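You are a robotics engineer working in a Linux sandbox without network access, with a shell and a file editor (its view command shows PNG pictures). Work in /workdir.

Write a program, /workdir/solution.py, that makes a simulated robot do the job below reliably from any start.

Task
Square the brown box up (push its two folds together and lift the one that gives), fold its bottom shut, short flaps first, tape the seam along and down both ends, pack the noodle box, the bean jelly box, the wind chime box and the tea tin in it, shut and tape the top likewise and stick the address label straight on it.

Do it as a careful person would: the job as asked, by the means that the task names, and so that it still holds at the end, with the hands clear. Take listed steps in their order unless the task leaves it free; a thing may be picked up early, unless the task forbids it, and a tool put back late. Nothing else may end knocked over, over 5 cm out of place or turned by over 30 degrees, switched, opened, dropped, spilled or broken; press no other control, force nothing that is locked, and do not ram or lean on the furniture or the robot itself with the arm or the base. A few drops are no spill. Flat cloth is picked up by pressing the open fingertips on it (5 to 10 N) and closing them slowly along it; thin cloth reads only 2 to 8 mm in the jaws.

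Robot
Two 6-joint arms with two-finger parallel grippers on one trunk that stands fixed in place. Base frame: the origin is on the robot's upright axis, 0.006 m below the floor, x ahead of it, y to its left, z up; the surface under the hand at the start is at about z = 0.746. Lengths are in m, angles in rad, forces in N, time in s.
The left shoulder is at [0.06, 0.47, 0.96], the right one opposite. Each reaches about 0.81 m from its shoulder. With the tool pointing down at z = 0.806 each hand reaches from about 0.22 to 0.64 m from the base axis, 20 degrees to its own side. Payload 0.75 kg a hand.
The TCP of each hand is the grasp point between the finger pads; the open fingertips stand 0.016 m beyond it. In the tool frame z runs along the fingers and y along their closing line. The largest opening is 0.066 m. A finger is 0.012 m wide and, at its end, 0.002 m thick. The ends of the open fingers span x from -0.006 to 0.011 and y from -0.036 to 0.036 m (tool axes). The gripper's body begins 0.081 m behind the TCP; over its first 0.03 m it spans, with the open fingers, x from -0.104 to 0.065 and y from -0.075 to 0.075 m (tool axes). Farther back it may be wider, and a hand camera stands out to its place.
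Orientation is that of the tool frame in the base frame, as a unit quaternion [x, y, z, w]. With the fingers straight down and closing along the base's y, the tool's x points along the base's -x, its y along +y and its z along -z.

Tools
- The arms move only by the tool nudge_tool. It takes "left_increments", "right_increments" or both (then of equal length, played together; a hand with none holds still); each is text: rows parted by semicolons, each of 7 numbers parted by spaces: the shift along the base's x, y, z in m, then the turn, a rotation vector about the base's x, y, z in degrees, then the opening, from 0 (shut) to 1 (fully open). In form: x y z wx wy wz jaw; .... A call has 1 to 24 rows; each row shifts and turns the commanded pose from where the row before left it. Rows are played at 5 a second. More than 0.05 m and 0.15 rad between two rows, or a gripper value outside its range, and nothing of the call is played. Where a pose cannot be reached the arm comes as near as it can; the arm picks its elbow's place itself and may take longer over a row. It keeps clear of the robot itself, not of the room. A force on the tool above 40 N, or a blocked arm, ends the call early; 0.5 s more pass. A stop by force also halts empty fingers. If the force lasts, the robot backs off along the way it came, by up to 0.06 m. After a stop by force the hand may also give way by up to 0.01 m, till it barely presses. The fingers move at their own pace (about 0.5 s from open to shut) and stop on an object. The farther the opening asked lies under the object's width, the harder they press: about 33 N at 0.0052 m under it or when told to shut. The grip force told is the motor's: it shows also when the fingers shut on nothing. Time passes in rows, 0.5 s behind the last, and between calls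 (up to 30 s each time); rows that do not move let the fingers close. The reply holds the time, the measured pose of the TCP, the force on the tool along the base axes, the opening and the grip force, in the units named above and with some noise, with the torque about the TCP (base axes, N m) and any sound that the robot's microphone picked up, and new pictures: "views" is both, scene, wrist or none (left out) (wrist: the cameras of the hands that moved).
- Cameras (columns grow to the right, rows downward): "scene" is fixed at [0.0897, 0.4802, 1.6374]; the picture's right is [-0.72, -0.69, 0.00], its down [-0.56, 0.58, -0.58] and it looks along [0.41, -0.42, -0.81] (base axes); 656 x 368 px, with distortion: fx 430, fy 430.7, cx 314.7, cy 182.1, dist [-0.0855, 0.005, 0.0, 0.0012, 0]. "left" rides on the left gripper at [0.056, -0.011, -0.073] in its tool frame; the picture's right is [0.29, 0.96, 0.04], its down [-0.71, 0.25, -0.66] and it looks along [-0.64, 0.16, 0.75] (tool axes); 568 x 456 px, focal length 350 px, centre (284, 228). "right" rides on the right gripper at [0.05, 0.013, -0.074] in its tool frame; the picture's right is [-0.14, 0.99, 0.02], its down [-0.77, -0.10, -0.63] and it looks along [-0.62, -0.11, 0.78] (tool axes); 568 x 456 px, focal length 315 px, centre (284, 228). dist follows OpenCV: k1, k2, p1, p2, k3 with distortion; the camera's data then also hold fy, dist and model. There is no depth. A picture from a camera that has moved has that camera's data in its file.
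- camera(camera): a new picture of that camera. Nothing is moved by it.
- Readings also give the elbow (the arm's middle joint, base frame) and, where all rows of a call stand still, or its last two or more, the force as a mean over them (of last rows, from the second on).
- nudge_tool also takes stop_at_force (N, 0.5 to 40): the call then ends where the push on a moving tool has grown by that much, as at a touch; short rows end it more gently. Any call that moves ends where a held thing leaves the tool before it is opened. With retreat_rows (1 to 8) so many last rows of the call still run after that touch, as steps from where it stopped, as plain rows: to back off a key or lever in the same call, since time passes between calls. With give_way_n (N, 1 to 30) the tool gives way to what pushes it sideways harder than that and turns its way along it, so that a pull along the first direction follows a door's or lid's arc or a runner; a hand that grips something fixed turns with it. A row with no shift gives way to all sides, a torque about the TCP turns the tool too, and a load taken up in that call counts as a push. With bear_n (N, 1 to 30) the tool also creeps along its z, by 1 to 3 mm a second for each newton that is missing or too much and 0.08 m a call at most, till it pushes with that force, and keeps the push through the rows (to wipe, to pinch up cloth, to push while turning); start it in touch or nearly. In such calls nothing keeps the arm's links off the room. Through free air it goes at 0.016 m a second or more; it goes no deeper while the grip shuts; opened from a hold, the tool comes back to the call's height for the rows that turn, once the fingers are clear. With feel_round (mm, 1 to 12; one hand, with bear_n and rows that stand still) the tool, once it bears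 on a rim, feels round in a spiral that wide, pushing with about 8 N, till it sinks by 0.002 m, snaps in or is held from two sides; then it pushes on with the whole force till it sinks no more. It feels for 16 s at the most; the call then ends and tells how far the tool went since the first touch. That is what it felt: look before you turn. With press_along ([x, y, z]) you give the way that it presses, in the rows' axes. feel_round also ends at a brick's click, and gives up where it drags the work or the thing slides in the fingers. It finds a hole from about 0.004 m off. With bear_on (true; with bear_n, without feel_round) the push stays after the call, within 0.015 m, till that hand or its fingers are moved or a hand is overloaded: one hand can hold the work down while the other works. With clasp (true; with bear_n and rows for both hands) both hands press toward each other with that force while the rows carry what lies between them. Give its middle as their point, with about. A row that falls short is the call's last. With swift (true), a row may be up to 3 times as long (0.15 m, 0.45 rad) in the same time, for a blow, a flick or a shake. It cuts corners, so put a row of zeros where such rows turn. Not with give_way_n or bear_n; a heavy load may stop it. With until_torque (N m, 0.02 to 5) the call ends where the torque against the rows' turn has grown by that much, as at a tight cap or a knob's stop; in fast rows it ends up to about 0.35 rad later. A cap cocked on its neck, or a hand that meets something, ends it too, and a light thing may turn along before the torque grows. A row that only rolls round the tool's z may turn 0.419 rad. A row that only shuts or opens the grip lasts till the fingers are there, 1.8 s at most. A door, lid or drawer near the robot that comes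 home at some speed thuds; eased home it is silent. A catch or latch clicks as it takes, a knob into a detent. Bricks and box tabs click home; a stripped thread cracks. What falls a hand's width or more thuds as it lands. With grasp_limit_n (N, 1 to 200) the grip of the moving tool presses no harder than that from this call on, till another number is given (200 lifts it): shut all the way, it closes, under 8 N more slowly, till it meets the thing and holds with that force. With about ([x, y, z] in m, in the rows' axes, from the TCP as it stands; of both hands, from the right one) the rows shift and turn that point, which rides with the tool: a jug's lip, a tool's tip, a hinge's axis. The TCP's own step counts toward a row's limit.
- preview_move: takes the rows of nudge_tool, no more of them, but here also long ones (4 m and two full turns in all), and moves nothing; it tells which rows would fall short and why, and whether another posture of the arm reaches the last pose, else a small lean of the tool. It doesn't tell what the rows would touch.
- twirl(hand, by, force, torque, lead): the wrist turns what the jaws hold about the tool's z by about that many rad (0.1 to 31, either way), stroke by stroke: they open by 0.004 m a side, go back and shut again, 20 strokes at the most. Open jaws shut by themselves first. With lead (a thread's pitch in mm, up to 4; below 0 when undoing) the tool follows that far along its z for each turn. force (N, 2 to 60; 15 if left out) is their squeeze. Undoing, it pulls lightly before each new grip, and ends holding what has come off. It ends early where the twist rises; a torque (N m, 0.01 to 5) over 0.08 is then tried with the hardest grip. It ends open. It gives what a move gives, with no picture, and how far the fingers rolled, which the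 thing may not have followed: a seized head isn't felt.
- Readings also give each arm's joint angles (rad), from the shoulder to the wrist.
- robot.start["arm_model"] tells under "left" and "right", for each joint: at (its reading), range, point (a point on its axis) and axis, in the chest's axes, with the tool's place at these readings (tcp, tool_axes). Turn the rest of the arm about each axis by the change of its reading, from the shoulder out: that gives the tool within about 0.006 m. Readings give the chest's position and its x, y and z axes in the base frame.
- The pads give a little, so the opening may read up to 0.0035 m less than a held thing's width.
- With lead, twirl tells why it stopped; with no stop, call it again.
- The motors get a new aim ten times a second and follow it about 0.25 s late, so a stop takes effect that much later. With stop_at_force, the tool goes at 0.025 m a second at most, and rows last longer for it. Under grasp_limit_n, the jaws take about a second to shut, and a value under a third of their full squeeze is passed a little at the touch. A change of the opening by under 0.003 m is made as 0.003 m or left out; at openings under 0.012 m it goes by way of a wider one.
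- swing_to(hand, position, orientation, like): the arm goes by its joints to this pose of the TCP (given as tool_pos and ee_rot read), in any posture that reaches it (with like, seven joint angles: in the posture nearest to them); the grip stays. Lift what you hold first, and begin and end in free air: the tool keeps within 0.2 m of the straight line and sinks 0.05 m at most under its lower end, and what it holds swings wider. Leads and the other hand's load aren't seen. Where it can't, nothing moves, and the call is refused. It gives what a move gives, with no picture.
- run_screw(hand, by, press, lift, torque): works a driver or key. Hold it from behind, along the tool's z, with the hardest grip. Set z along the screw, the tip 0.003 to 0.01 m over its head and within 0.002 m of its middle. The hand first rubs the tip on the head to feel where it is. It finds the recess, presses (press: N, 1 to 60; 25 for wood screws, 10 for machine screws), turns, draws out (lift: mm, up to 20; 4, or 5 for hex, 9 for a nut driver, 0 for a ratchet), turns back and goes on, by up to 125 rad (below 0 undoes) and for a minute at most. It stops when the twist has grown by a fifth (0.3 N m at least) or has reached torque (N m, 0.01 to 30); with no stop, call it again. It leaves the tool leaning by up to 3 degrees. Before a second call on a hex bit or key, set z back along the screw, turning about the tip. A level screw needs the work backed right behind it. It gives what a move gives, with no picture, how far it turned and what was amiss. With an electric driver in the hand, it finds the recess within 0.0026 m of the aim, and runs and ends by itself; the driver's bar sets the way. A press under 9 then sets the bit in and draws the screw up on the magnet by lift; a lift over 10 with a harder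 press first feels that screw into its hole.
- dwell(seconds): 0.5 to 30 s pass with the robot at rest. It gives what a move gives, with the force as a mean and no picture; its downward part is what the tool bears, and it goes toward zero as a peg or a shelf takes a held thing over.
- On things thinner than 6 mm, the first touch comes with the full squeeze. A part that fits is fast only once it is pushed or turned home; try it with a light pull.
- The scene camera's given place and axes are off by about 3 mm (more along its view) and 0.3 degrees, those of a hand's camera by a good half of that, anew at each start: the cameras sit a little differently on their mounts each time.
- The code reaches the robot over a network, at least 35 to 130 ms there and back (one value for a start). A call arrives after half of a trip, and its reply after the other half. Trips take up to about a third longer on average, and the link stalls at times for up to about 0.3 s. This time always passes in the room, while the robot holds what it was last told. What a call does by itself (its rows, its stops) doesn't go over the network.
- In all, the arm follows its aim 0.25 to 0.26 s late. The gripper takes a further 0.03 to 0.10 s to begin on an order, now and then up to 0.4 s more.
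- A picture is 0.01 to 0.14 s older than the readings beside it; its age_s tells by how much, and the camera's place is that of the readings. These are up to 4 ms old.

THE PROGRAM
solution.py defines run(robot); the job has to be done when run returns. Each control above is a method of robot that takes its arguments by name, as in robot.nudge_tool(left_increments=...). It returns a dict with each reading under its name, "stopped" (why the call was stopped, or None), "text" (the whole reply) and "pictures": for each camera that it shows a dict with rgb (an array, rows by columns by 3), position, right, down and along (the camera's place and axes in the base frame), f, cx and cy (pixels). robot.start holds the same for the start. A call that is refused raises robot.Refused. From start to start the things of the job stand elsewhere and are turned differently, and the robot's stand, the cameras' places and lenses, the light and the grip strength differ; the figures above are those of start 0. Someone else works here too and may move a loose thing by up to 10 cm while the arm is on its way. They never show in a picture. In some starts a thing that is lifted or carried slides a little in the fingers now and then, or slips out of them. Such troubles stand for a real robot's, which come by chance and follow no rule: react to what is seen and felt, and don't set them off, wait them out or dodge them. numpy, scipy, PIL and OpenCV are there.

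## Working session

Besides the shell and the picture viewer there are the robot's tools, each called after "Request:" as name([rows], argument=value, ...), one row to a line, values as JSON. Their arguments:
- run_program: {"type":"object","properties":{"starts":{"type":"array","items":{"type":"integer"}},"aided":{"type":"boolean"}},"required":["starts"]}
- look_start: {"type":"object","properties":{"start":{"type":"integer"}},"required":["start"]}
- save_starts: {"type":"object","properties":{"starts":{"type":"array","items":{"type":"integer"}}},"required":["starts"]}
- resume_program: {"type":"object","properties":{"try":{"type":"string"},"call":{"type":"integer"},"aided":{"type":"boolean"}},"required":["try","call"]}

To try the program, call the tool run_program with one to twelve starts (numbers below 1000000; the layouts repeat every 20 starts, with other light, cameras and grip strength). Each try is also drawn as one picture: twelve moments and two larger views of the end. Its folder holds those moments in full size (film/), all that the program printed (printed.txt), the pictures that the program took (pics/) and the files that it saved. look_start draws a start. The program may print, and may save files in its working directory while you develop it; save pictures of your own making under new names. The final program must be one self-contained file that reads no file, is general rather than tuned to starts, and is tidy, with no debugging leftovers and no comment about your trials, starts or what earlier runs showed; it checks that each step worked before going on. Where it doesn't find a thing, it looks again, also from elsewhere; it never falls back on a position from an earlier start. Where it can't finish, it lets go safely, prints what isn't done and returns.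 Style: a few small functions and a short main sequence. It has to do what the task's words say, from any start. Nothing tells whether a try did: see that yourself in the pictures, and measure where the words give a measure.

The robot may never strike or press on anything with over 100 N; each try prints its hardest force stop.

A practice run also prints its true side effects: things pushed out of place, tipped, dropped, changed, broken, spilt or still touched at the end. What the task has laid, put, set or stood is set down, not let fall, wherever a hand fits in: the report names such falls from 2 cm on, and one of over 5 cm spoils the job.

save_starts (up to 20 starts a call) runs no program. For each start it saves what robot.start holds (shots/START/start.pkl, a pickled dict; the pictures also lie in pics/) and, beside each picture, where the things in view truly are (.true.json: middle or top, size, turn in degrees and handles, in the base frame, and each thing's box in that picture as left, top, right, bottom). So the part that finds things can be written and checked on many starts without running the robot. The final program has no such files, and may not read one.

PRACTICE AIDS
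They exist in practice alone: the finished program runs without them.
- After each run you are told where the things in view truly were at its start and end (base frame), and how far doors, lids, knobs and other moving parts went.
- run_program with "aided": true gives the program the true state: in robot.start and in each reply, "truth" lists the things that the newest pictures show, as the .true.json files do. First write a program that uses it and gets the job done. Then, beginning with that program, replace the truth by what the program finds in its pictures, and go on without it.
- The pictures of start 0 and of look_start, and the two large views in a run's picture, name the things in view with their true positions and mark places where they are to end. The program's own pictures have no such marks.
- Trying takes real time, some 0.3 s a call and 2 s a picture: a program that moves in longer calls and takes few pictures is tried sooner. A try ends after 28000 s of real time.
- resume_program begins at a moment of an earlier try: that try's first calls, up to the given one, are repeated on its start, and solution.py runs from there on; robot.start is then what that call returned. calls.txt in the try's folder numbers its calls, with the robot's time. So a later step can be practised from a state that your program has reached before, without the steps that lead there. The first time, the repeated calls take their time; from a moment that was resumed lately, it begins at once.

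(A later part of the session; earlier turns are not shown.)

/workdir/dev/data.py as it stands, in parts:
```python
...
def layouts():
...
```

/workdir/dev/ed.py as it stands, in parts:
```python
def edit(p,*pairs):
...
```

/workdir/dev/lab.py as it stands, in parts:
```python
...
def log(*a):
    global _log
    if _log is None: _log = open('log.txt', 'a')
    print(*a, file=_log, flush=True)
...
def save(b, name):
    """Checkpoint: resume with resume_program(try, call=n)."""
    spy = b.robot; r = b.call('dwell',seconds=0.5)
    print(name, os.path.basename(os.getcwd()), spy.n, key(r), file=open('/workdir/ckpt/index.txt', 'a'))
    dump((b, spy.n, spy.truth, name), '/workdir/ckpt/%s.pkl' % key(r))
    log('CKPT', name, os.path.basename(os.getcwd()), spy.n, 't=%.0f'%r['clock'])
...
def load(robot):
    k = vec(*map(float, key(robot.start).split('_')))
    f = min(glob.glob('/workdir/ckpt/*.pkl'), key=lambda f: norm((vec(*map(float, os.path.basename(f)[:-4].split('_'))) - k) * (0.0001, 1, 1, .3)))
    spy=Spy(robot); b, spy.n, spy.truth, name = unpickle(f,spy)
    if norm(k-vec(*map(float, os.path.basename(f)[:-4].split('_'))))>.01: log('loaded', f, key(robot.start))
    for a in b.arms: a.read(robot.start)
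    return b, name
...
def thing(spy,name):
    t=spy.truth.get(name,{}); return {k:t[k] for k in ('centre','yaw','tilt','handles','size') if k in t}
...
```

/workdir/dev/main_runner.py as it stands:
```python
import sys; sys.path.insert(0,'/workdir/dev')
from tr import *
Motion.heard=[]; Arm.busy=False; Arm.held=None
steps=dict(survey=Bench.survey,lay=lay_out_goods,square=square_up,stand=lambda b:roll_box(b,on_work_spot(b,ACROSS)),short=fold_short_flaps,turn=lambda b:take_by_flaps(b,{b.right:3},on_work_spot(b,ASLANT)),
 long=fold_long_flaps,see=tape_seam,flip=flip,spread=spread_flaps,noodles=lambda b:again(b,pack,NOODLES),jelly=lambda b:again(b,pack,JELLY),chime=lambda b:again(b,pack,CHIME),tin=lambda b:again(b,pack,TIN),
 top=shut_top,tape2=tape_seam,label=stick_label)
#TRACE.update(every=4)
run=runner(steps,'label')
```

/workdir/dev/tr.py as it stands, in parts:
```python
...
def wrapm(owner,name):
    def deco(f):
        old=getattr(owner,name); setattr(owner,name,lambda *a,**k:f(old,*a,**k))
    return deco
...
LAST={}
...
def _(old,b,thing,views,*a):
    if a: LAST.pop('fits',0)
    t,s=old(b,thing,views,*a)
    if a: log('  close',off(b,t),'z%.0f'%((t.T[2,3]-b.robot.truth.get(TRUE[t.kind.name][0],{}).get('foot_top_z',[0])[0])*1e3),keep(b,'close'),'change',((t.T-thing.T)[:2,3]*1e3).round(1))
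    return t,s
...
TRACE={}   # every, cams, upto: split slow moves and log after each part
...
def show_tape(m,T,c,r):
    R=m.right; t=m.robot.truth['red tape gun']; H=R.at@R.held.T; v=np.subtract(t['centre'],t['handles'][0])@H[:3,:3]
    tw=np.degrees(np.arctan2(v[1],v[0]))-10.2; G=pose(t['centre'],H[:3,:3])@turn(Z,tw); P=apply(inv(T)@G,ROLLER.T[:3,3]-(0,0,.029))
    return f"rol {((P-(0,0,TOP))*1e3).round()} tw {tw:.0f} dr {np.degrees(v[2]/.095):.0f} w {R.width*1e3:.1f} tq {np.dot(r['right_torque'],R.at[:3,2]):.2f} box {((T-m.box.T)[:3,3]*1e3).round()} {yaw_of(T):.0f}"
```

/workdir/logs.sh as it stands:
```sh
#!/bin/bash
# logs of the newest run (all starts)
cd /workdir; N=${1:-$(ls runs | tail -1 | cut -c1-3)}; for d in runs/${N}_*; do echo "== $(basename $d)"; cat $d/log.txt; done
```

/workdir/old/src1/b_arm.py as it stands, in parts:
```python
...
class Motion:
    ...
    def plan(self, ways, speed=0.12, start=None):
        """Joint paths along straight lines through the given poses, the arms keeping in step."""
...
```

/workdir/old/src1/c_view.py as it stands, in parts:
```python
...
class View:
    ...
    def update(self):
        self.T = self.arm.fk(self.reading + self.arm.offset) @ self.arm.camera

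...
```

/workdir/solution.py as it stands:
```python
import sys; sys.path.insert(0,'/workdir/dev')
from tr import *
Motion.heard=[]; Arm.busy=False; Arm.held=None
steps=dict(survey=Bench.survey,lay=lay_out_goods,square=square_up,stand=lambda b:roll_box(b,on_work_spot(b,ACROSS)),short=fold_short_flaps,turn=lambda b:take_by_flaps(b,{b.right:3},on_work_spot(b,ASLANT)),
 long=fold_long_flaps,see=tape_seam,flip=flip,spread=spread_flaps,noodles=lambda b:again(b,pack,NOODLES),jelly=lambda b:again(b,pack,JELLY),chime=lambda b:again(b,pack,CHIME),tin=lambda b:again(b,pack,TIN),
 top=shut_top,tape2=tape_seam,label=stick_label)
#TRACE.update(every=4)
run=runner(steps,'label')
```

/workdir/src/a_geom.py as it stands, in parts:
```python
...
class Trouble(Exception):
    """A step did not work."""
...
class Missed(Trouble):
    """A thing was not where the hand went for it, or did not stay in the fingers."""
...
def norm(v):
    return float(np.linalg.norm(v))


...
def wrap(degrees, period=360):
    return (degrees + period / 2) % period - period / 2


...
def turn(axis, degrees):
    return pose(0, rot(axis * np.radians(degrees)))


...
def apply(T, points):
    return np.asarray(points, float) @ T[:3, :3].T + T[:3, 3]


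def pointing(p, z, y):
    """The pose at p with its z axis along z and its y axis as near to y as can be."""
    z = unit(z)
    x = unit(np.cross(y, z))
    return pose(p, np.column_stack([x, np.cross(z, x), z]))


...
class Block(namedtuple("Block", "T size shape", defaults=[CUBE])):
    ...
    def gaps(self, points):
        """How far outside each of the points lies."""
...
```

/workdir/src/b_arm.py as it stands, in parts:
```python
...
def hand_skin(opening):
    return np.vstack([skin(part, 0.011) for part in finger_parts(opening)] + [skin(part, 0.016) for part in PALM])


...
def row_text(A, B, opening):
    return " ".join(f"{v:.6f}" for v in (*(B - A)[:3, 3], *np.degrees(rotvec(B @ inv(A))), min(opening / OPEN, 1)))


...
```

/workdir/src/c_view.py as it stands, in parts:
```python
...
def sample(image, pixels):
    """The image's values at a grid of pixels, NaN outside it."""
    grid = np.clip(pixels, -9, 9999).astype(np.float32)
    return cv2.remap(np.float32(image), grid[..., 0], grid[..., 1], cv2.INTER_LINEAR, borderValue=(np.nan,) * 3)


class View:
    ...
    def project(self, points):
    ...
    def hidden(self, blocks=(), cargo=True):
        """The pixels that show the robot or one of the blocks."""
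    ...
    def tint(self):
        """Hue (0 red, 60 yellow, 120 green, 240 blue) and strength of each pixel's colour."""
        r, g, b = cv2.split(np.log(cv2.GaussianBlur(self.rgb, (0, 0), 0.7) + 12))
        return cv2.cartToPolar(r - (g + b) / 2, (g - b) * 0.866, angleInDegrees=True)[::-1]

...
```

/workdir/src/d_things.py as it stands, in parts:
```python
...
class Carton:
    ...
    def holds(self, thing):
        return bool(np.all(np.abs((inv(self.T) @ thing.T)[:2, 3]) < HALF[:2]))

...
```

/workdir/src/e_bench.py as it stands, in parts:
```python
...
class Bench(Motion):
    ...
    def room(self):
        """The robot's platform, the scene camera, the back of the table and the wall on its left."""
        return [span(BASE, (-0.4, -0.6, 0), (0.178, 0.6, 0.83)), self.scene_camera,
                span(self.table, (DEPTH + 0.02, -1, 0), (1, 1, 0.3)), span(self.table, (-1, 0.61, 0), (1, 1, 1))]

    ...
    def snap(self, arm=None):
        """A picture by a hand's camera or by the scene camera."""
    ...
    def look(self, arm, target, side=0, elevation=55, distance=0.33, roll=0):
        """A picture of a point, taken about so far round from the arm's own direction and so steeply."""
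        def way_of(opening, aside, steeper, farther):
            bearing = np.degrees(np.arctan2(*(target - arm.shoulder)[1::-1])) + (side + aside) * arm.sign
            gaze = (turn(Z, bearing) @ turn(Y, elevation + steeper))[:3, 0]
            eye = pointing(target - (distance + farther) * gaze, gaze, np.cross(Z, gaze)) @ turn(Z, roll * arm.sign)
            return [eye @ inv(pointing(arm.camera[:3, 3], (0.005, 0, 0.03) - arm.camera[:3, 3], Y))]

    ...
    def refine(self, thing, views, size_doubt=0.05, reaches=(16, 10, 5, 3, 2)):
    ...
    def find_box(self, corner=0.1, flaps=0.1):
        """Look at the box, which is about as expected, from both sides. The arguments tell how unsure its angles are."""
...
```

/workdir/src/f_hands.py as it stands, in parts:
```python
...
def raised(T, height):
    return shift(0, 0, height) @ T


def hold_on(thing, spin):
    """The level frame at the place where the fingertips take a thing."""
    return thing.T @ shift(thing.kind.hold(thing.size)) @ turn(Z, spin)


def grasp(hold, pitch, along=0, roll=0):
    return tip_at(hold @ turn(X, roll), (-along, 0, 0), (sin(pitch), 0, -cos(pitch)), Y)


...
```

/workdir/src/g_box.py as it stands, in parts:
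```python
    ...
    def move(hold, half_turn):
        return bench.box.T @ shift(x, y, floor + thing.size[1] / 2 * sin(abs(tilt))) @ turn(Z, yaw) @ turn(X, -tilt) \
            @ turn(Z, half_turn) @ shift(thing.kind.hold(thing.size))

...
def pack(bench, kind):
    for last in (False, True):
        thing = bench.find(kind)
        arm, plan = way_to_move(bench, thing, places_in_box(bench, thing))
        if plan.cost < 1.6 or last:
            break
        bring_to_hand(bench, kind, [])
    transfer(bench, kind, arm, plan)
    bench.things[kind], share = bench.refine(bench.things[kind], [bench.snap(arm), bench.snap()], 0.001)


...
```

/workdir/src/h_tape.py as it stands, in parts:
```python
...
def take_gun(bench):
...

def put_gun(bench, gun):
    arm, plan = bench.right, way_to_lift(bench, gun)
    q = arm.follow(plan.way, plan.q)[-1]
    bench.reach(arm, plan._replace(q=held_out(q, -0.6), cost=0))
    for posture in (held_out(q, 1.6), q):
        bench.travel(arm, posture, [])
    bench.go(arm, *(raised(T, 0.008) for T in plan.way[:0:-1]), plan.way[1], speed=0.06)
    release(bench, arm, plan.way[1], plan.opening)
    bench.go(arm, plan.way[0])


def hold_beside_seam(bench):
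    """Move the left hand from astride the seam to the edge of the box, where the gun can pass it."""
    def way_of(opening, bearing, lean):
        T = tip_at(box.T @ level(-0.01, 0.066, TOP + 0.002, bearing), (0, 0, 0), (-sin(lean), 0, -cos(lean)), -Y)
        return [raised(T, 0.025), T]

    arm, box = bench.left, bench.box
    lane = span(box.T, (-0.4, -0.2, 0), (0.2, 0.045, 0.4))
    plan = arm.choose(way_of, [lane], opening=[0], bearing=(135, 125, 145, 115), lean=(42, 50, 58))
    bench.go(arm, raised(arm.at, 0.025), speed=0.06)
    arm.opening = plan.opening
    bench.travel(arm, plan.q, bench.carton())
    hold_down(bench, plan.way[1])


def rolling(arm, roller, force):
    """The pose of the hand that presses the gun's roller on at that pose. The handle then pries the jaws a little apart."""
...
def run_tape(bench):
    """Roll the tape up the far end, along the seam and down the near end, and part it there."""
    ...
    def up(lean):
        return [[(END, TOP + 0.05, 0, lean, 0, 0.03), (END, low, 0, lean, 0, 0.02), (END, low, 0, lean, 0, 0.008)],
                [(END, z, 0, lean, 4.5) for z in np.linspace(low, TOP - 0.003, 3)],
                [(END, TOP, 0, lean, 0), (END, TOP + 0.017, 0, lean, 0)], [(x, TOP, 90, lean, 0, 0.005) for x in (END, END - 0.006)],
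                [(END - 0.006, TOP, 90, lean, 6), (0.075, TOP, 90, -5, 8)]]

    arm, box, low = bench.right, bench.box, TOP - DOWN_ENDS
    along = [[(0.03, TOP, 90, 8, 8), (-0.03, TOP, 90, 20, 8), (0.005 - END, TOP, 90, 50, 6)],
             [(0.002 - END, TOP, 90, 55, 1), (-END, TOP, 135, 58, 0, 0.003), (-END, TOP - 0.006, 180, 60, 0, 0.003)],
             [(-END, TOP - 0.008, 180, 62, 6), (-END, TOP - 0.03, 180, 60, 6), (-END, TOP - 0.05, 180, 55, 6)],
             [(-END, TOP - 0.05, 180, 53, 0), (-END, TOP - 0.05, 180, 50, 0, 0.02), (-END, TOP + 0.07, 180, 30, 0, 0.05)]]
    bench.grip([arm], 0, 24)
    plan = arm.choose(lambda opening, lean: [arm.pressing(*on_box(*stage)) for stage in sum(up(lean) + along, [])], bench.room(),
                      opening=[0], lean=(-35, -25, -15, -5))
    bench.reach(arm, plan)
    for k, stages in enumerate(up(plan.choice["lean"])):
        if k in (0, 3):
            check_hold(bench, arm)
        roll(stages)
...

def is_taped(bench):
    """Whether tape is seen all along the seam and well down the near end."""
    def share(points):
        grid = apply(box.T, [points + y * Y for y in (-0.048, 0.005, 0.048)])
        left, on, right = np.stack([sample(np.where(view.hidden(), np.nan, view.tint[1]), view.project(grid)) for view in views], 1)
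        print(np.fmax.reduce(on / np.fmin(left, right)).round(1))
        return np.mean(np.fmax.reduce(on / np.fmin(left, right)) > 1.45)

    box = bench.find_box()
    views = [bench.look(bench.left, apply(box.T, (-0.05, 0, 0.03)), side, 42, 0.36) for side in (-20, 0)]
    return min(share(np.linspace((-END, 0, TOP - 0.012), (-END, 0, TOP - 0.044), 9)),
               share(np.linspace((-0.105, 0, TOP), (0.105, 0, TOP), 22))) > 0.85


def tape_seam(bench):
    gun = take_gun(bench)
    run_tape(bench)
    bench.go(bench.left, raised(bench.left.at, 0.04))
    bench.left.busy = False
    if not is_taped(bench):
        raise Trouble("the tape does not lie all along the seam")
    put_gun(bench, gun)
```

View /workdir/tmp/a.png

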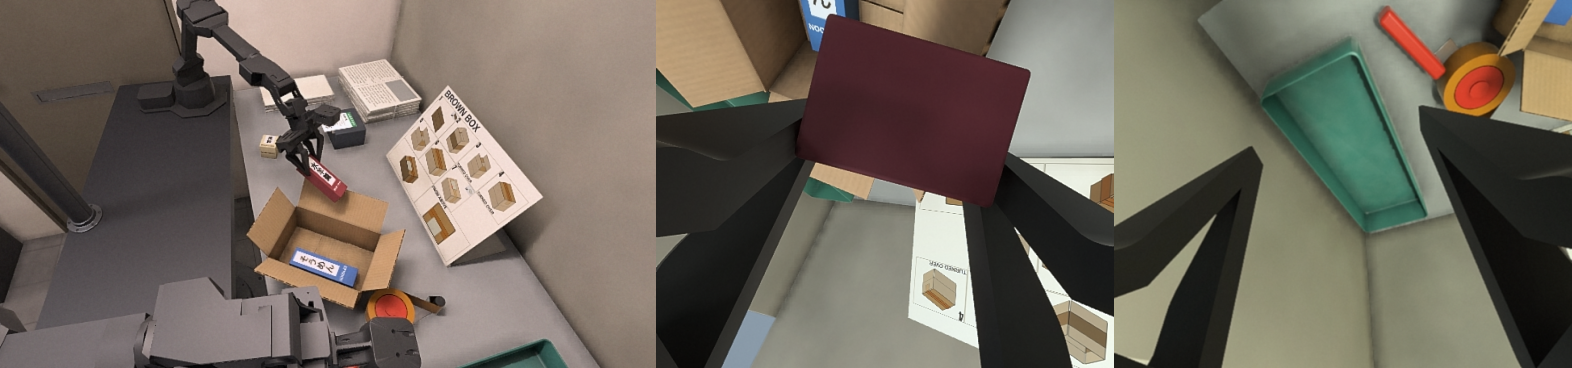

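```bash
cd /workdir; cat > tmp/e.py <<'EOF'
import sys; sys.path.insert(0,'dev'); from ed import edit
edit('f','def grasp(hold, pitch, along=0, roll=0):','def grasp(hold, pitch, roll=0):','(-along, 0, 0)','(0, 0, 0)',
'(spin, pitch, along, roll) = bench.things[kind], (plan.choice.get(name, 0) for name in ("spin", "pitch", "along", "roll"))','(spin, pitch, roll) = bench.things[kind], (plan.choice.get(name, 0) for name in ("spin", "pitch", "roll"))',
'grasp(hold_on(thing, spin), pitch, along, roll), 0.045','grasp(hold_on(thing, spin), pitch, roll), 0.045','grasp(hold_on(seen, spin), pitch, along, roll)','grasp(hold_on(seen, spin), pitch, roll)',
'squarely), pitch, along)','squarely), pitch)','def way_of(opening, spin, pitch, along, roll, move)','def way_of(opening, spin, pitch, roll, move)',
'grasp(hold_on(thing, spin), pitch, along, roll), grasp(move(hold_on(thing, spin)), pitch, along)','grasp(hold_on(thing, spin), pitch, roll), grasp(move(hold_on(thing, spin)), pitch)',
''',
                           along=np.arange(0, thing.size[0] / 2 - 0.025, 0.03)[:2] if kind in (NOODLES, JELLY) else [0], roll=(0, 12, -12), move=moves)''',''', roll=(0, 12, -12, 22, -22), move=moves)''')
EOF
python3 tmp/e.py; TAB=roll MIN=.8 python3 dev/dry.py lay 17 | cut -c1-200; python3 - <<'EOF'
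import sys; sys.path.insert(0,'/workdir/dev'); from data import *
for s,T in layouts():
    o=[]
    for n,(k,dy) in TRUE.items():
        if n in T:
            c=vec(*T[n]['centre'][:2]); d=c-(.06,.47*np.sign(c[1])); o.append(f"{n.split()[-2][:3]} {c[0]:.2f},{c[1]:+.2f} r{norm(d):.2f} {wrap(T[n]['yaw']+dy-np.degrees(np.arctan2(d[1],d[0])),180 if dy else 360):+4.0f}"[:None if k not in(CHIME,TIN) else -5])
    print('%2d'%s,'|'.join(o))
EOF
```

```text
0 3.07 open=0.06 spin=180 pitc=52 roll=0  strain [0.6 1.1 0.2 1.  0.9] gap [30, 6, 30, 30, 30] touch [0, -1, 30, -1, -1]
12 3.88 open=0.054 spin=0 pitc=-30 roll=12  strain [0.6 1.2 0.2 0.3 0.3] gap [30, -4, 30, 30, 30] touch [-1, -4, 30, -1, -1]
-12 2.81 open=0.054 spin=180 pitc=52 roll=-12  strain [0.4 0.8 0.2 1.  0.9] gap [30, -1, 30, 30, 30] touch [-1, -1, 30, -1, -1]
22 6.89 open=0.054 spin=0 pitc=-30 roll=22  strain [0.8 1.  0.2 0.3 0.3] gap [30, -15, 30, 30, 30] touch [-1, -15, 30, -1, -1]
-22 5.32 open=0.054 spin=180 pitc=52 roll=-22  strain [0.3 0.6 0.2 1.  0.9] gap [30, -10, 30, 30, 30] touch [-1, -10, 30, -1, -1]
0 1.79 open=0.06 spin=180 pitc=52 roll=0  strain [0.6 1.1 1.  0.  0. ] gap [30, 6, 30, 30, 17] touch [30, 5, 30, 30, 12]
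12 3.82 open=0.054 spin=0 pitc=-30 roll=12  strain [0.6 1.2 0.3 0.4 0.4] gap [30, -4, 24, 24, 24] touch [30, -4, 30, 30, 30]
-12 2.77 open=0.054 spin=180 pitc=52 roll=-12  strain [0.4 0.8 1.  0.  0. ] gap [30, -1, 30, 30, 17] touch [30, -1, 30, 30, 12]
22 6.83 open=0.054 spin=0 pitc=-30 roll=22  strain [0.8 1.  0.3 0.4 0.4] gap [30, -15, 24, 24, 24] touch [30, -15, 30, 30, 30]
-22 4.90 open=0.054 spin=180 pitc=52 roll=-22  strain [0.3 0.6 0.  0.  0. ] gap [30, -10, 30, 16, -5] touch [30, -10, 30, 16, -5]
0 0.94 open=0.066 spin=0 pitc=10 roll=0  strain [0.  0.  0.6 1.  0.9] gap [30, 30, 30, 30, 30] touch [30, 28, 30, 30, 8]
12 0.94 open=0.066 spin=0 pitc=10 roll=12  strain [0.2 0.5 0.6 1.  0.9] gap [30, 30, 30, 30, 30] touch [30, 25, 30, 30, 8]
-12 0.94 open=0.066 spin=0 pitc=10 roll=-12  strain [0.  0.  0.6 1.  0.9] gap [30, 30, 30, 30, 30] touch [30, 25, 30, 30, 8]
22 0.94 open=0.066 spin=0 pitc=10 roll=22  strain [0.3 0.8 0.6 1.  0.9] gap [30, 30, 30, 30, 30] touch [30, 24, 30, 30, 8]
-22 0.94 open=0.066 spin=0 pitc=10 roll=-22  strain [0.  0.  0.6 1.  0.9] gap [30, 30, 30, 30, 30] touch [30, 24, 30, 30, 8]
0 0.90 open=0.06 spin=60 pitc=25 roll=0  strain [-0.   0.3  0.3  0.7  0.6] gap [30, 30, 30, 30, 30] touch [30, 24, 30, 28, 6]
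12 0.90 open=0.06 spin=60 pitc=25 roll=12  strain [-0.  -0.   0.3  0.7  0.6] gap [30, 30, 30, 30, 30] touch [30, 18, 30, 28, 6]
-12 0.88 open=0.06 spin=30 pitc=25 roll=-12  strain [-0.   0.2  0.3  0.7  0.6] gap [30, 30, 30, 30, 30] touch [30, 10, 30, 28, 6]
22 0.88 open=0.06 spin=30 pitc=25 roll=22  strain [-0.   0.1  0.3  0.7  0.6] gap [30, 30, 30, 30, 30] touch [30, 25, 30, 28, 6]
-22 0.94 open=0.06 spin=120 pitc=25 roll=-22  strain [-0.  -0.   0.3  0.7  0.6] gap [30, 30, 30, 30, 30] touch [30, 9, 30, 28, 6]
17 t=39 cpu=29 [lay] | bring bean jell [0.64 0.08] | plan left 1.79 open=0.06 spin=180 pitc=52 roll=0  (card 6@1 strain 1.11@1/5 d=0.579 q=[ 0.8  1.2  0.8  2.1 -0.7 -1.7]; gap 6@1) | to [0.51 0.47]
 0 noo 0.42,+0.25 r0.42  +31|jel 0.49,+0.33 r0.45  +18|chi 0.45,+0.41 r0.40|tea 0.32,-0.24 r0.35|add 0.61,+0.30 r0.57  -74
 1 noo 0.49,+0.35 r0.45  -87|jel 0.43,+0.22 r0.45  +11|chi 0.35,+0.47 r0.30|tea 0.43,-0.27 r0.42|tap 0.56,-0.36 r0.51  +35|add 0.63,+0.30 r0.60  -69
 2 noo 0.43,+0.16 r0.48  +34|jel 0.38,+0.29 r0.37  -32|chi 0.64,+0.34 r0.59|tea 0.29,-0.27 r0.31|tap 0.51,-0.44 r0.45  -33|add 0.61,+0.19 r0.61  -73
 3 noo 0.46,+0.13 r0.53  +29|jel 0.46,+0.25 r0.45  -77|chi 0.37,-0.34 r0.34|tea 0.59,+0.29 r0.55|tap 0.57,-0.40 r0.52  +22|add 0.64,+0.15 r0.66  -78
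 4 noo 0.45,+0.24 r0.45  +33|jel 0.51,+0.40 r0.46  +68|chi 0.37,+0.49 r0.31|tea 0.33,-0.25 r0.34|tap 0.48,-0.35 r0.44  +20|add 0.64,+0.30 r0.61  -78
 5 noo 0.46,+0.28 r0.44  -69|jel 0.36,+0.15 r0.44  +51|chi 0.32,+0.32 r0.30|tea 0.28,-0.34 r0.26|tap 0.50,-0.37 r0.45  +36|add 0.56,+0.25 r0.55  -96
 6 noo 0.39,+0.17 r0.45  +31|jel 0.36,+0.27 r0.36  +31|chi 0.49,+0.32 r0.45|tea 0.29,-0.35 r0.26|add 0.57,+0.17 r0.59  -71
 7 noo 0.36,+0.19 r0.41  +62|jel 0.49,+0.35 r0.45  +30|chi 0.30,+0.44 r0.24|tea 0.27,-0.34 r0.25|tap 0.43,-0.42 r0.38  -12|add 0.57,+0.22 r0.56  -66
 8 noo 0.47,+0.23 r0.47  +21|jel 0.42,+0.36 r0.37  +21|chi 0.56,+0.34 r0.52|tea 0.51,-0.30 r0.48|add 0.65,+0.29 r0.62  -76
 9 noo 0.43,+0.24 r0.44  +30|jel 0.36,+0.36 r0.32  -62|chi 0.46,+0.39 r0.41|tea 0.46,-0.26 r0.45|add 0.59,+0.34 r0.55  -68
10 noo 0.49,+0.22 r0.50  +12|jel 0.55,+0.32 r0.52  +87|chi 0.43,+0.32 r0.39|tea 0.33,-0.33 r0.31|tap 0.45,-0.40 r0.39   -2|add 0.65,+0.24 r0.64  -79
11 noo 0.40,+0.22 r0.42  +32|jel 0.31,+0.32 r0.29  +29|chi 0.36,+0.43 r0.30|tea 0.35,-0.25 r0.36|add 0.50,+0.39 r0.45  -85
12 noo 0.44,+0.19 r0.47  +47|jel 0.64,+0.26 r0.62  +81|chi 0.53,+0.28 r0.50|tea 0.29,-0.28 r0.30|add 0.64,+0.10 r0.69  -44
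13 noo 0.42,+0.20 r0.45  +38|jel 0.37,+0.33 r0.34  +35|chi 0.41,+0.41 r0.35|tea 0.32,-0.29 r0.31|tap 0.50,-0.38 r0.45  -33|add 0.60,+0.26 r0.58  -53
14 noo 0.54,+0.28 r0.52  -52|jel 0.43,+0.28 r0.41  +55|chi 0.63,+0.42 r0.57|tea 0.46,-0.29 r0.44|add 0.67,+0.25 r0.65  -81
15 noo 0.33,+0.41 r0.27  +77|jel 0.37,+0.27 r0.37  +29|chi 0.51,+0.44 r0.45|tea 0.30,-0.21 r0.35|add 0.55,+0.33 r0.51  -74
16 noo 0.51,+0.22 r0.52  +22|jel 0.41,+0.31 r0.39  +82|chi 0.56,+0.32 r0.52|tea 0.38,-0.33 r0.35|add 0.71,+0.20 r0.70  -52
17 noo 0.59,+0.34 r0.54  +21|jel 0.64,+0.08 r0.70  +37|chi 0.38,+0.36 r0.34|tea 0.40,-0.22 r0.42|tap 0.54,-0.46 r0.48  +26|add 0.62,+0.21 r0.62  -72
18 noo 0.46,+0.20 r0.48  +23|jel 0.43,+0.29 r0.41  +34|chi 0.36,-0.30 r0.34|tea 0.50,+0.40 r0.44|tap 0.53,-0.39 r0.48  +15|add 0.65,+0.27 r0.62  -72
19 noo 0.47,+0.42 r0.42  +17|jel 0.22,+0.46 r0.16  -79|chi 0.30,+0.26 r0.31|tea 0.32,-0.29 r0.32|add 0.54,+0.30 r0.50  -65
```

```bash
cd /workdir; cat > tmp/e.py <<'EOF'
import sys; sys.path.insert(0,'dev'); from ed import edit
edit('f','roll=(0, 12, -12, 22, -22)','roll=(0, 12, -12)')
edit('g','''    bench.things[kind], share = bench.refine(bench.things[kind], [bench.snap(arm), bench.snap()], 0.001)
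''','''    view = bench.look(arm, bench.things[kind].T[:3, 3], 0, 62, 0.33)
    bench.things[kind], share = bench.refine(bench.things[kind], [view], 0.001)
    if not bench.find_box(flaps=3).holds(bench.things[kind]) or share < 0.25:
        raise Missed(f"the {kind.name} is not seen in the box")
''')
edit('dev/tr.py',"    if a: LAST.pop('fits',0)\n","    if a: LAST.pop('fits',0)\n")
EOF
python3 tmp/e.py; cp dev/main_runner.py solution.py
```

```text
(no output)
```

Request:
resume_program(try="098_start19", call=559, aided=true)

```text
start 19: the program ran to its end; ended at 1149 s after 176 calls; force stops 0; side effects: gift box front top is still touched; gift gun is still touched; picture: runs/100_start19/film.png
truly, at the start (base frame, m): brown box middle [0.409, 0.058, 0.737], turned -84.0 degrees; noodle box middle [0.474, 0.418, 0.751], turned 100.0 degrees; brown box inside top [0.365, 0.054, 0.819], turned -84.0 degrees; bean jelly box middle [0.222, 0.46, 0.75], turned -173.0 degrees; wind chime box middle [0.298, 0.264, 0.762], turned -18.0 degrees; tea tin middle [0.319, -0.286, 0.77], turned -88.0 degrees; address label middle [0.536, 0.302, 0.81], turned -84.0 degrees; brown box back bottom flap middle [0.334, -0.11, 0.746], turned to 0.0 degrees (shut 90.0, open 0.0); brown box front bottom flap middle [0.318, 0.049, 0.737], turned to 0.0 degrees (shut 90.0, open 0.0); brown box back wall middle [0.425, -0.101, 0.746], turned to 178.0 degrees (shut 90.0, open 0.0); brown box left bottom flap middle [0.319, 0.085, 0.744], turned to 0.0 degrees (shut 90.0, open 0.0); brown box left wall middle [0.406, 0.093, 0.744], turned to 2.0 degrees (shut 90.0, open 0.0); brown box back top flap middle [0.516, -0.092, 0.746], turned to 0.0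 degrees (shut 90.0, open 0.0); brown box front top flap middle [0.5, 0.067, 0.737], turned to 0.0 degrees (shut 90.0, open 0.0); brown box left top flap middle [0.493, 0.102, 0.744], turned to 0.0 degrees (shut 90.0, open 0.0); label feeder middle [0.562, 0.304, 0.773], turned -84.0 degrees
truly, at the end (base frame, m): address label middle [0.536, 0.302, 0.81], turned -84.0 degrees; brown box front top flap middle [0.467, -0.001, 0.838], turned to 90.3 degrees (shut 90.0, open 0.0); red tape gun middle [0.269, 0.099, 0.897], turned -41.0 degrees; brown box left top flap middle [0.378, 0.009, 0.834], turned to 90.0 degrees (shut 90.0, open 0.0); brown box back top flap middle [0.416, -0.065, 0.838], turned to 90.3 degrees (shut 90.0, open 0.0); brown box right top flap middle [0.505, -0.075, 0.834], turned to 90.0 degrees (shut 90.0, open 0.0); brown box back wall middle [0.393, -0.099, 0.787], turned to 87.9 degrees (shut 90.0, open 0.0); brown box right wall middle [0.538, -0.1, 0.787], turned to 92.1 degrees (shut 90.0, open 0.0); label feeder middle [0.562, 0.304, 0.773], turned -84.0 degrees; box leaflet middle [0.802, -0.014, 0.868], turned -84.0 degrees
truly, parts that move: brown box back bottom flap turns from 90 (shut) to 0 (open) degrees: 0 at the start, 0 to 90.3 on the way, 90 at the end; brown box front bottom flap turns from 90 (shut) to 0 (open) degrees: 0 at the start, 0 to 90.2 on the way, 90 at the end; brown box back wall turns from 90 (shut) to 0 (open) degrees: 178 at the start, 87.8 to 178 on the way, 87.9 at the end; brown box left bottom flap turns from 90 (shut) to 0 (open) degrees: 0 at the start, 0 to 90 on the way, 89.7 at the end; brown box left wall turns from 90 (shut) to 0 (open) degrees: 2 at the start, 2 to 92.2 on the way, 92.1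 at the end; brown box back top flap turns from 90 (shut) to 0 (open) degrees: 0 at the start, -84.6 to 90.4 on the way, 90.3 at the end; brown box front top flap turns from 90 (shut) to 0 (open) degrees: 0 at the start, -90.3 to 90.3 on the way, 90.3 at the end; brown box left top flap turns from 90 (shut) to 0 (open) degrees: 0 at the start, -67.7 to 100.3 on the way, 90 at the end
```

```bash
cd /workdir; ./logs.sh | cut -c1-200
```

```text
== 100_start19
  locate jelly [11 -3 -1] 0.93 near
  plan left 0.86 open=0.0591 spin=0 pitc=20 roll=12  (card 10@4 strain 0.89@3/5 d=0.567 q=[1.  0.9 0.9 0.  1.  0.3]; gap 9@4)
  close jelly [10 -2 -1] z0 [90] change [-0.3  0.7]
  close jelly [ 5 -3 -1] z5 [81] change [-1.   0.6]
  box [84] moved [0. 0.] 0 c=88 [-37 -53 -37 -49] err [ 6. -6.  3.] -0.3 c=92 b[90 90 90 90] t[-37 -49 -36 -53]
CKPT jelly 100_start19 596 t=878
  locate chime [ 9 -4  0] 0.94 near
  plan left 1.03 open=0.066 spin=0 pitc=10 roll=0  (card 8@4 strain 0.99@3/5 d=0.574 q=[ 0.9  0.9  0.8 -0.2  1.3  1.9]; gap 22@4)
  close chime [ 8 -4  0] z0 [90] change [-0.7 -0. ]
  close chime [ 4 -4 -1] z7 [76] change [1.2 0.8]
  box [82] moved [ 0. -0.] 0 c=88 [-37 -53 -37 -49] err [ 6. -6.  3.] -0.3 c=92 b[90 90 90 90] t[-37 -49 -36 -53]
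CKPT chime 100_start19 632 t=936
  locate tea [ 2 -4  0] 0.82 near
  plan right 0.62 open=0.0589 spin=0 pitc=20 roll=0  (card 10@4 strain 0.79@3/5 d=0.559 q=[ 0.8  0.8  1.   0.1  1.  -0.2]; gap 21@4)
  close tea [ 2 -4  0] z0 [83] change [-0.  -0.2]
  close tea [ 5 -7  0] z1 [38] change [3.3 3.1]
  box [83] moved [-0. -0.] -0 c=88 [-36 -53 -37 -49] err [ 6. -6.  3.] -0.3 c=92 b[90 90 90 90] t[-37 -49 -36 -53]
CKPT tin 100_start19 669 t=997
  plan left 0.05 open=0.066 
  plan right 0.20 open=0.066 
  plan right 0.17 open=0.046 
  plan left 0.03 open=0.046 
  > hold [ 0.    -0.001 -0.002]
  box [92] moved [ 0. -0.] -0 c=87 [90 90 90 90] err [ 6. -6.  3.] -0.5 c=92 b[90 90 90 90] t[90 90 90 90]
CKPT top 100_start19 694 t=1053
  locate tape [ 0 -6  0] 0.74 near
  plan right 0.09 open=0.04 spin=180 pitc=0 
  close tape [ 0 -6  0] z0 [56] change [-0.6  0.3]
  hold [56, 55, 13, 51] [ 0.7 -1.1  1.2  0.   2.3 -0.3] err [ 4. -7. -0.] handle [-93. -15.  -1.]
  plan right 0.07 open=0 lean=-15 
  hold [65, 65, 19, 66] [ 0.2 -0.9  1.6  0.4  0.7  0.1] err [ 6. -8.  1.] handle [-93. -15.   1.]
  # 720 nudge_tool ['heard: rip, snap, rip, snap, rip, rip']
  hold [60, 52, 19, 37] [-5.6 -0.2  3.   0.3  2.2  0.9] err [ 4. -9.  0.] handle [-93. -18.   6.]
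  # 725 nudge_tool ['heard: rip, rip']
  > hold [ 0.001 -0.    -0.001]
  # 730 nudge_tool ['heard: rip, rip']
  # 731 nudge_tool ['heard: rip, rip']
  # 732 nudge_tool ['heard: rip, rip, rip']
  # 734 nudge_tool ['heard: rip']
  # 735 nudge_tool ["right hand out of reach, approached as far as the arm can: row 6 (row 6: the arm would meet the robot's body; short by 0.006 m and 0.0 rad)"]
  ! 735 a move was cut short: out of reach
FAIL OutOfReach('a move was cut short: out of reach') tape_seam:135>run_tape:116>roll:87>go:329>move:326>play:314>call:288
```

```bash
cd /workdir; cat > solution.py <<'EOF'
import sys; sys.path.insert(0,'/workdir/dev')
from tr import *
@guard
def run(robot):
    b,_=load(robot); R=b.right; box=b.box
    take_gun(b)
    for lean,gap in ((62,0),(55,0),(55,.03),(48,0),(48,.03),(55,-.03)):
        roller=box.T@pointing(vec(-END-.012-gap,0,TOP-.085),-Y,X)@turn(Z,lean); T=rolling(R,roller,vec(0,0,0)); A=raised(T,.12)
        r=b.robot._r.preview_move(right_increments=row_text(R.command,A,0)+';'+row_text(A,T,0))
        P=apply(T,hand_skin(0)); log(lean,gap,b.room()[0].gaps(P).min().round(3),P[P[:,2].argmin()],T[:3,3],re.findall('short by.{9}',r['text']))
    log(r['text'][:400])
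    TRACE.update(every=1,show=show_tape,upto=12)
    run_tape(b)
EOF
```

```text
(no output)
```

Request:
resume_program(try="100_start19", call=694, aided=true)

```text
start 19: the program ran to its end; ended at 1053 s after 0 calls; force stops 0; side effects: gift box back top is still touched; gift box front top is still touched; picture: runs/101_start19/film.png
truly, at the start (base frame, m): brown box middle [0.409, 0.058, 0.737], turned -84.0 degrees; noodle box middle [0.474, 0.418, 0.751], turned 100.0 degrees; brown box inside top [0.365, 0.054, 0.819], turned -84.0 degrees; bean jelly box middle [0.222, 0.46, 0.75], turned -173.0 degrees; wind chime box middle [0.298, 0.264, 0.762], turned -18.0 degrees; tea tin middle [0.319, -0.286, 0.77], turned -88.0 degrees; address label middle [0.536, 0.302, 0.81], turned -84.0 degrees; brown box back bottom flap middle [0.334, -0.11, 0.746], turned to 0.0 degrees (shut 90.0, open 0.0); brown box front bottom flap middle [0.318, 0.049, 0.737], turned to 0.0 degrees (shut 90.0, open 0.0); brown box back wall middle [0.425, -0.101, 0.746], turned to 178.0 degrees (shut 90.0, open 0.0); brown box left bottom flap middle [0.319, 0.085, 0.744], turned to 0.0 degrees (shut 90.0, open 0.0); brown box left wall middle [0.406, 0.093, 0.744], turned to 2.0 degrees (shut 90.0, open 0.0); brown box back top flap middle [0.516, -0.092, 0.746], turned to 0.0 degrees (shut 90.0, open 0.0); brown box front top flap middle [0.5, 0.067, 0.737], turned to 0.0 degrees (shut 90.0, open 0.0); brown box left top flap middle [0.493, 0.102, 0.744], turned to 0.0 degrees (shut 90.0, open 0.0); label feeder middle [0.562, 0.304, 0.773], turned -84.0 degrees
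truly, at the end (base frame, m): brown box middle [0.482, 0.038, 0.787], turned -36.0 degrees; noodle box middle [0.422, -0.049, 0.758], turned 54.0 degrees; address label middle [0.536, 0.302, 0.81], turned -84.0 degrees; brown box back top flap middle [0.405, -0.057, 0.838], turned to 90.3 degrees (shut 90.0, open 0.0); brown box front top flap middle [0.458, 0.005, 0.838], turned to 90.3 degrees (shut 90.0, open 0.0); brown box left top flap middle [0.369, 0.018, 0.834], turned to 90.0 degrees (shut 90.0, open 0.0); brown box right top flap middle [0.494, -0.07, 0.834], turned to 90.0 degrees (shut 90.0, open 0.0); brown box back wall middle [0.38, -0.09, 0.787], turned to 87.9 degrees (shut 90.0, open 0.0); brown box left wall middle [0.337, 0.043, 0.787], turned to 92.1 degrees (shut 90.0, open 0.0); brown box front bottom flap middle [0.458, 0.005, 0.737], turned to 90.0 degrees (shut 90.0, open 0.0); brown box right bottom flap middle [0.494, -0.07, 0.741], turned to 89.7 degrees (shut 90.0, open 0.0); brown box right wall middle [0.525, -0.095, 0.787], turned to 92.1 degrees (shut 90.0, open 0.0); red tape gun middle [0.507, -0.36, 0.764], turned 30.0 degrees; label feeder middle [0.562, 0.304, 0.773], turned -84.0 degrees; box leaflet middle [0.802, -0.014, 0.868], turned -84.0 degrees
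truly, parts that move: brown box back bottom flap turns from 90 (shut) to 0 (open) degrees: 0 at the start, 0 to 0 on the way, 0 at the end; brown box front bottom flap turns from 90 (shut) to 0 (open) degrees: 0 at the start, 0 to 90.1 on the way, 90 at the end; brown box back wall turns from 90 (shut) to 0 (open) degrees: 178 at the start, 87.8 to 178 on the way, 87.9 at the end; brown box left bottom flap turns from 90 (shut) to 0 (open) degrees: 0 at the start, 0 to 89.9 on the way, 89.7 at the end; brown box left wall turns from 90 (shut) to 0 (open) degrees: 2 at the start, 2 to 92.2 on the way, 92.1 at the end; brown box back top flap turns from 90 (shut) to 0 (open) degrees: 0 at the start, -49.2 to 90.4 on the way, 90.3 at the end; brown box front top flap turns from 90 (shut) to 0 (open) degrees: 0 at the start, -55.2 to 90.3 on the way, 90.3 at the end; brown box left top flap turns from 90 (shut) to 0 (open) degrees: 0 at the start, -36.2 to 100.3 on the way, 90 at the end
```

```bash
cd /workdir; ./logs.sh | cut -c1-400;  grep -h " rol \|heard\|plan" runs/091_start19/log.txt | head -12 | cut -c1-100; grep "lean=-\|heard" runs/093_start19/log.txt | head -4
```

```text
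== 101_start19
FAIL AttributeError("'Arm' object has no attribute 'busy'") run:70>run:6>take_gun:28>find:147>nearest_arm:159>free_arms:156
  plan right 0.40 open=0 lean=-5 (strain 0.76@0/24 d=0.515 q=[ 0.3  0.5  1.3 -1.4 -0.8  1.4]; gap 30
   1/3 #318 rol [159.  -0.  46.] tw -1 dr 0 w 21.8 tq 0.15 box [-6.  6. -1.] -27 [0. 0.] b[90 90 90 
   2/3 #321 rol [147.   1. -58.] tw -1 dr -0 w 21.8 tq -0.04 box [-6.  6. -1.] -27 [0. 0.] b[90 90 9
   3/3 #324 rol [137.  -0. -58.] tw -1 dr 0 w 21.8 tq -0.06 box [-6.  6. -1.] -27 [0. 0.] b[90 90 90
   1/3 #327 rol [130.   2. -61.] tw 14 dr -1 w 25.7 tq -1.01 box [-7.  6. -1.] -27 [0. 0.] b[90 90 9
  # 328 nudge_tool ['heard: rip']
   2/3 #330 rol [131.   1. -39.] tw 15 dr -1 w 25.8 tq -0.78 box [-7.  6. -1.] -27 [0. 0.] b[90 90 9
  # 331 nudge_tool ['heard: rip']
   3/3 #333 rol [130.   1. -12.] tw 14 dr -0 w 25.8 tq -0.70 box [-7.  6. -1.] -27 [0. 0.] b[90 90 9
   1/2 #336 rol [133.  -0. -12.] tw -0 dr -0 w 21.8 tq 0.10 box [-7.  6. -1.] -27 [0. 0.] b[90 90 90
   2/2 #339 rol [133.   0.   5.] tw 0 dr -0 w 21.8 tq 0.12 box [-7.  6. -1.] -27 [0. 0.] b[90 90 90 
   1/2 #344 rol [119.   2.  16.] tw 0 dr -2 w 21.8 tq -0.03 box [-7.  6. -1.] -27 [0. 0.] b[90 90 90
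```

```bash
cd /workdir; echo "Motion.heard=[]; Arm.busy=False; Arm.held=None" >> dev/tr.py; sed -i '/^Motion.heard/d' dev/main_runner.py
```

```text
(no output)
```

Request:
resume_program(try="100_start19", call=694, aided=true)

```text
start 19: the program ran to its end; ended at 1138 s after 68 calls; force stops 0; side effects: gift box back top is still touched; gift box front top is still touched; gift gun is still touched; picture: runs/102_start19/film.png
truly, at the start (base frame, m): brown box middle [0.409, 0.058, 0.737], turned -84.0 degrees; noodle box middle [0.474, 0.418, 0.751], turned 100.0 degrees; brown box inside top [0.365, 0.054, 0.819], turned -84.0 degrees; bean jelly box middle [0.222, 0.46, 0.75], turned -173.0 degrees; wind chime box middle [0.298, 0.264, 0.762], turned -18.0 degrees; tea tin middle [0.319, -0.286, 0.77], turned -88.0 degrees; address label middle [0.536, 0.302, 0.81], turned -84.0 degrees; brown box back bottom flap middle [0.334, -0.11, 0.746], turned to 0.0 degrees (shut 90.0, open 0.0); brown box front bottom flap middle [0.318, 0.049, 0.737], turned to 0.0 degrees (shut 90.0, open 0.0); brown box back wall middle [0.425, -0.101, 0.746], turned to 178.0 degrees (shut 90.0, open 0.0); brown box left bottom flap middle [0.319, 0.085, 0.744], turned to 0.0 degrees (shut 90.0, open 0.0); brown box left wall middle [0.406, 0.093, 0.744], turned to 2.0 degrees (shut 90.0, open 0.0); brown box back top flap middle [0.516, -0.092, 0.746], turned to 0.0 degrees (shut 90.0, open 0.0); brown box front top flap middle [0.5, 0.067, 0.737], turned to 0.0 degrees (shut 90.0, open 0.0); brown box left top flap middle [0.493, 0.102, 0.744], turned to 0.0 degrees (shut 90.0, open 0.0); label feeder middle [0.562, 0.304, 0.773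], turned -84.0 degrees
truly, at the end (base frame, m): address label middle [0.536, 0.302, 0.81], turned -84.0 degrees; brown box back top flap middle [0.405, -0.057, 0.838], turned to 90.3 degrees (shut 90.0, open 0.0); brown box front top flap middle [0.458, 0.005, 0.838], turned to 90.3 degrees (shut 90.0, open 0.0); brown box left top flap middle [0.369, 0.018, 0.834], turned to 90.0 degrees (shut 90.0, open 0.0); red tape gun middle [0.539, -0.108, 0.987], turned 161.0 degrees; brown box right top flap middle [0.494, -0.07, 0.834], turned to 90.0 degrees (shut 90.0, open 0.0); brown box back wall middle [0.381, -0.09, 0.787], turned to 87.9 degrees (shut 90.0, open 0.0); brown box right wall middle [0.526, -0.095, 0.787], turned to 92.1 degrees (shut 90.0, open 0.0); box leaflet middle [0.802, -0.014, 0.868], turned -84.0 degrees; label feeder middle [0.562, 0.304, 0.773], turned -84.0 degrees
truly, parts that move: brown box back bottom flap turns from 90 (shut) to 0 (open) degrees: 0 at the start, 0 to 0 on the way, 0 at the end; brown box front bottom flap turns from 90 (shut) to 0 (open) degrees: 0 at the start, 0 to 0 on the way, 0 at the end; brown box back wall turns from 90 (shut) to 0 (open) degrees: 178 at the start, 87.9 to 178 on the way, 87.9 at the end; brown box left bottom flap turns from 90 (shut) to 0 (open) degrees: 0 at the start, 0 to 0 on the way, 0 at the end; brown box left wall turns from 90 (shut) to 0 (open) degrees: 2 at the start, 2 to 92.1 on the way, 92.1 at the end; brown box back top flap turns from 90 (shut) to 0 (open) degrees: 0 at the start, 0 to 90.3 on the way, 90.3 at the end; brown box front top flap turns from 90 (shut) to 0 (open) degrees: 0 at the start, 0 to 90.3 on the way, 90.3 at the end; brown box left top flap turns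 from 90 (shut) to 0 (open) degrees: 0 at the start, 0 to 90 on the way, 90 at the end
```

```bash
cd /workdir; ./logs.sh | cut -c1-300
```

```text
== 102_start19
  locate tape [ 0 -6  0] 0.75 near
  plan right 0.09 open=0.04 spin=180 pitc=0 
  close tape [ 0 -6  0] z0 [54] change [-0.6  0.7]
  hold [55, 55, 15, 50] [ 0.1 -1.   1.6  0.4  1.4 -0.5] err [ 5. -6.  1.] handle [-94. -16.  -2.]
62 0 -0.032 [0.155 0.076 0.797] [0.214 0.123 0.872] ['short by 0.08 m a']
55 0 -0.014 [0.16  0.072 0.816] [0.225 0.114 0.888] ['short by 0.061 m ']
55 0.03 -0.014 [0.136 0.09  0.816] [0.201 0.132 0.888] ['short by 0.066 m ']
48 0 0.005 [0.166 0.067 0.835] [0.239 0.104 0.902] ['short by 0.043 m ']
48 0.03 0.005 [0.142 0.085 0.835] [0.215 0.122 0.902] ['short by 0.049 m ']
55 -0.03 -0.008 [0.184 0.054 0.816] [0.249 0.096 0.888] ['short by 0.054 m ']
right hand would fall short: row 1, 2 (row 1: the arm would meet the other arm; short by 0.054 m and 0.227 rad; no clear posture reaches the last pose from here; it does with the tool turned by [-0.209, 0.157, -0.035] rad about the base axes)
  plan right 0.07 open=0 lean=-15 
  hold [67, 67, 23, 64] [ 0.9 -1.   1.5  0.3  1.9  0.4] err [ 7. -7.  2.] handle [-93. -15.  -1.]
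   1/3 #721 rol [ 158.    1. -161.] tw -1 dr 1 w 21.8 tq 0.05 box [-5.  7. -3.] -36
   2/3 #724 rol [148.   2. -54.] tw -1 dr 1 w 21.8 tq -0.04 box [-5.  7. -3.] -36
   3/3 #727 rol [135.   1. -57.] tw -1 dr 1 w 21.8 tq -0.05 box [-5.  7. -3.] -36
  # 728 nudge_tool ['heard: rip, snap, rip']
   1/3 #730 rol [132.   0. -54.] tw 14 dr 1 w 25.8 tq -1.02 box [-5.  7. -3.] -36
  # 731 nudge_tool ['heard: snap, rip']
   2/3 #733 rol [130.   2. -74.] tw 14 dr 0 w 26.0 tq -0.93 box [-5.  7. -3.] -36
  # 734 nudge_tool ['heard: rip']
   3/3 #736 rol [ 132.    1. -100.] tw 15 dr 0 w 26.0 tq -0.84 box [-5.  7. -3.] -36
   1/2 #739 rol [ 130.    2. -103.] tw 0 dr 1 w 21.9 tq -0.12 box [-5.  7. -3.] -36
   2/2 #742 rol [ 126.    3. -120.] tw -0 dr 1 w 21.8 tq 0.03 box [-5.  7. -3.] -36
  hold [59, 57, 20, 41] [-8.4 -0.2  2.   0.4  2.2  0.7] err [ 7. -7.  3.] handle [-94. -15.  -1.]
   1/2 #747 rol [ 112.    0. -131.] tw -1 dr 1 w 21.8 tq 0.07 box [-5.  7. -3.] -36
   2/2 #750 rol [ 108.    1. -129.] tw -1 dr 0 w 21.8 tq -0.11 box [-5.  7. -3.] -36
  # 751 nudge_tool ['heard: rip']
   1/2 #753 rol [ 110.    3. -118.] tw -2 dr -0 w 21.8 tq 0.23 box [-5.  7. -3.] -36
  # 754 nudge_tool ['heard: rip']
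   2/2 #756 rol [  70.    4. -119.] tw -2 dr 0 w 21.8 tq 0.10 box [-5.  7. -3.] -36
FAIL Trouble('trace over') run_tape:112>roll:87>go:329
```

```bash
cd /workdir; cat > tmp/e.py <<'EOF'
import sys; sys.path.insert(0,'dev'); from ed import edit
edit('h','(END, low, 0, lean, 0, 0.02), (END, low, 0, lean, 0, 0.008)],','(END, low - 0.012, 0, lean, 0, 0.02), (END, low - 0.012, 0, lean, 0, 0.008)],',
'''[(-END, TOP - 0.05, 180, 53, 0), (-END, TOP - 0.05, 180, 50, 0, 0.02), (-END''','''[(-END, TOP - 0.05, 180, 50, 0), (-END, TOP - 0.04, 180, 42, 0, 0.02), (-END''',
('def is_taped','def tape_seam'),'''def is_taped(bench):
    """Whether tape is seen all along the seam and well down both ends."""
    def share(views, points):
        grid = apply(box.T, [points + y * Y for y in (-0.048, 0.005, 0.048)])
        left, on, right = np.stack([sample(np.where(view.hidden(), np.nan, view.tint[1]), view.project(grid)) for view in views], 1)
        print(np.fmax.reduce(on / np.fmin(left, right)).round(1))
        return np.mean(np.fmax.reduce(on / np.fmin(left, right)) > 1.45)

    box, shares, views = bench.find_box(), [], []
    for arm, side in zip(bench.arms, (-20, 55)):
        end = vec(arm.sign * END, 0, TOP)
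        views.append(bench.look(arm, apply(box.T, end * 0.6), side, 40, 0.32))
        shares.append(share(views[-1:], np.linspace(end - 0.012 * Z, end - 0.04 * Z, 8)))
    return min(*shares, share(views, np.linspace((-0.105, 0, TOP), (0.105, 0, TOP), 22))) > 0.85


''',
'''    if not is_taped(bench):
        raise Trouble("the tape does not lie all along the seam")
    put_gun(bench, gun)
''','''    put_gun(bench, gun)
    if not is_taped(bench):
        raise Trouble("the tape does not lie all along the seam")
''')
edit('dev/tr.py',"    R=m.right; t=m.robot","    T=T@turn(X,180*(T[2,2]<0)); R=m.right; t=m.robot")
EOF
python3 tmp/e.py
cat > solution.py <<'EOF'
import sys; sys.path.insert(0,'/workdir/dev')
from tr import *
@wrapm(lab,'hold_beside_seam')
def _(old,b):
    old(b); R=b.right; box=b.box
    for lean,gap in ((62,0),(55,0),(55,.03),(48,0),(48,.03),(55,-.03)):
        roller=box.T@pointing(vec(-END-.012-gap,0,TOP-.085),-Y,X)@turn(Z,lean); T=rolling(R,roller,vec(0,0,0)); A=raised(T,.08)
        r=b.robot.preview_move(right_increments=row_text(R.command,A,0)+';'+row_text(A,T,0))
        P=apply(T,hand_skin(0)); log(lean,gap,P[P[:,2].argmin()],T[:3,3])
@guard
def run(robot):
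    b,_=load(robot)
    gun=take_gun(b)
    TRACE.update(every=1,show=show_tape)
    run_tape(b); TRACE.clear()
    b.go(b.left, raised(b.left.at, 0.04)); b.left.busy=False
    put_gun(b,gun); log(is_taped(b)); save(b,'tape2')
EOF
```

```text
(no output)
```

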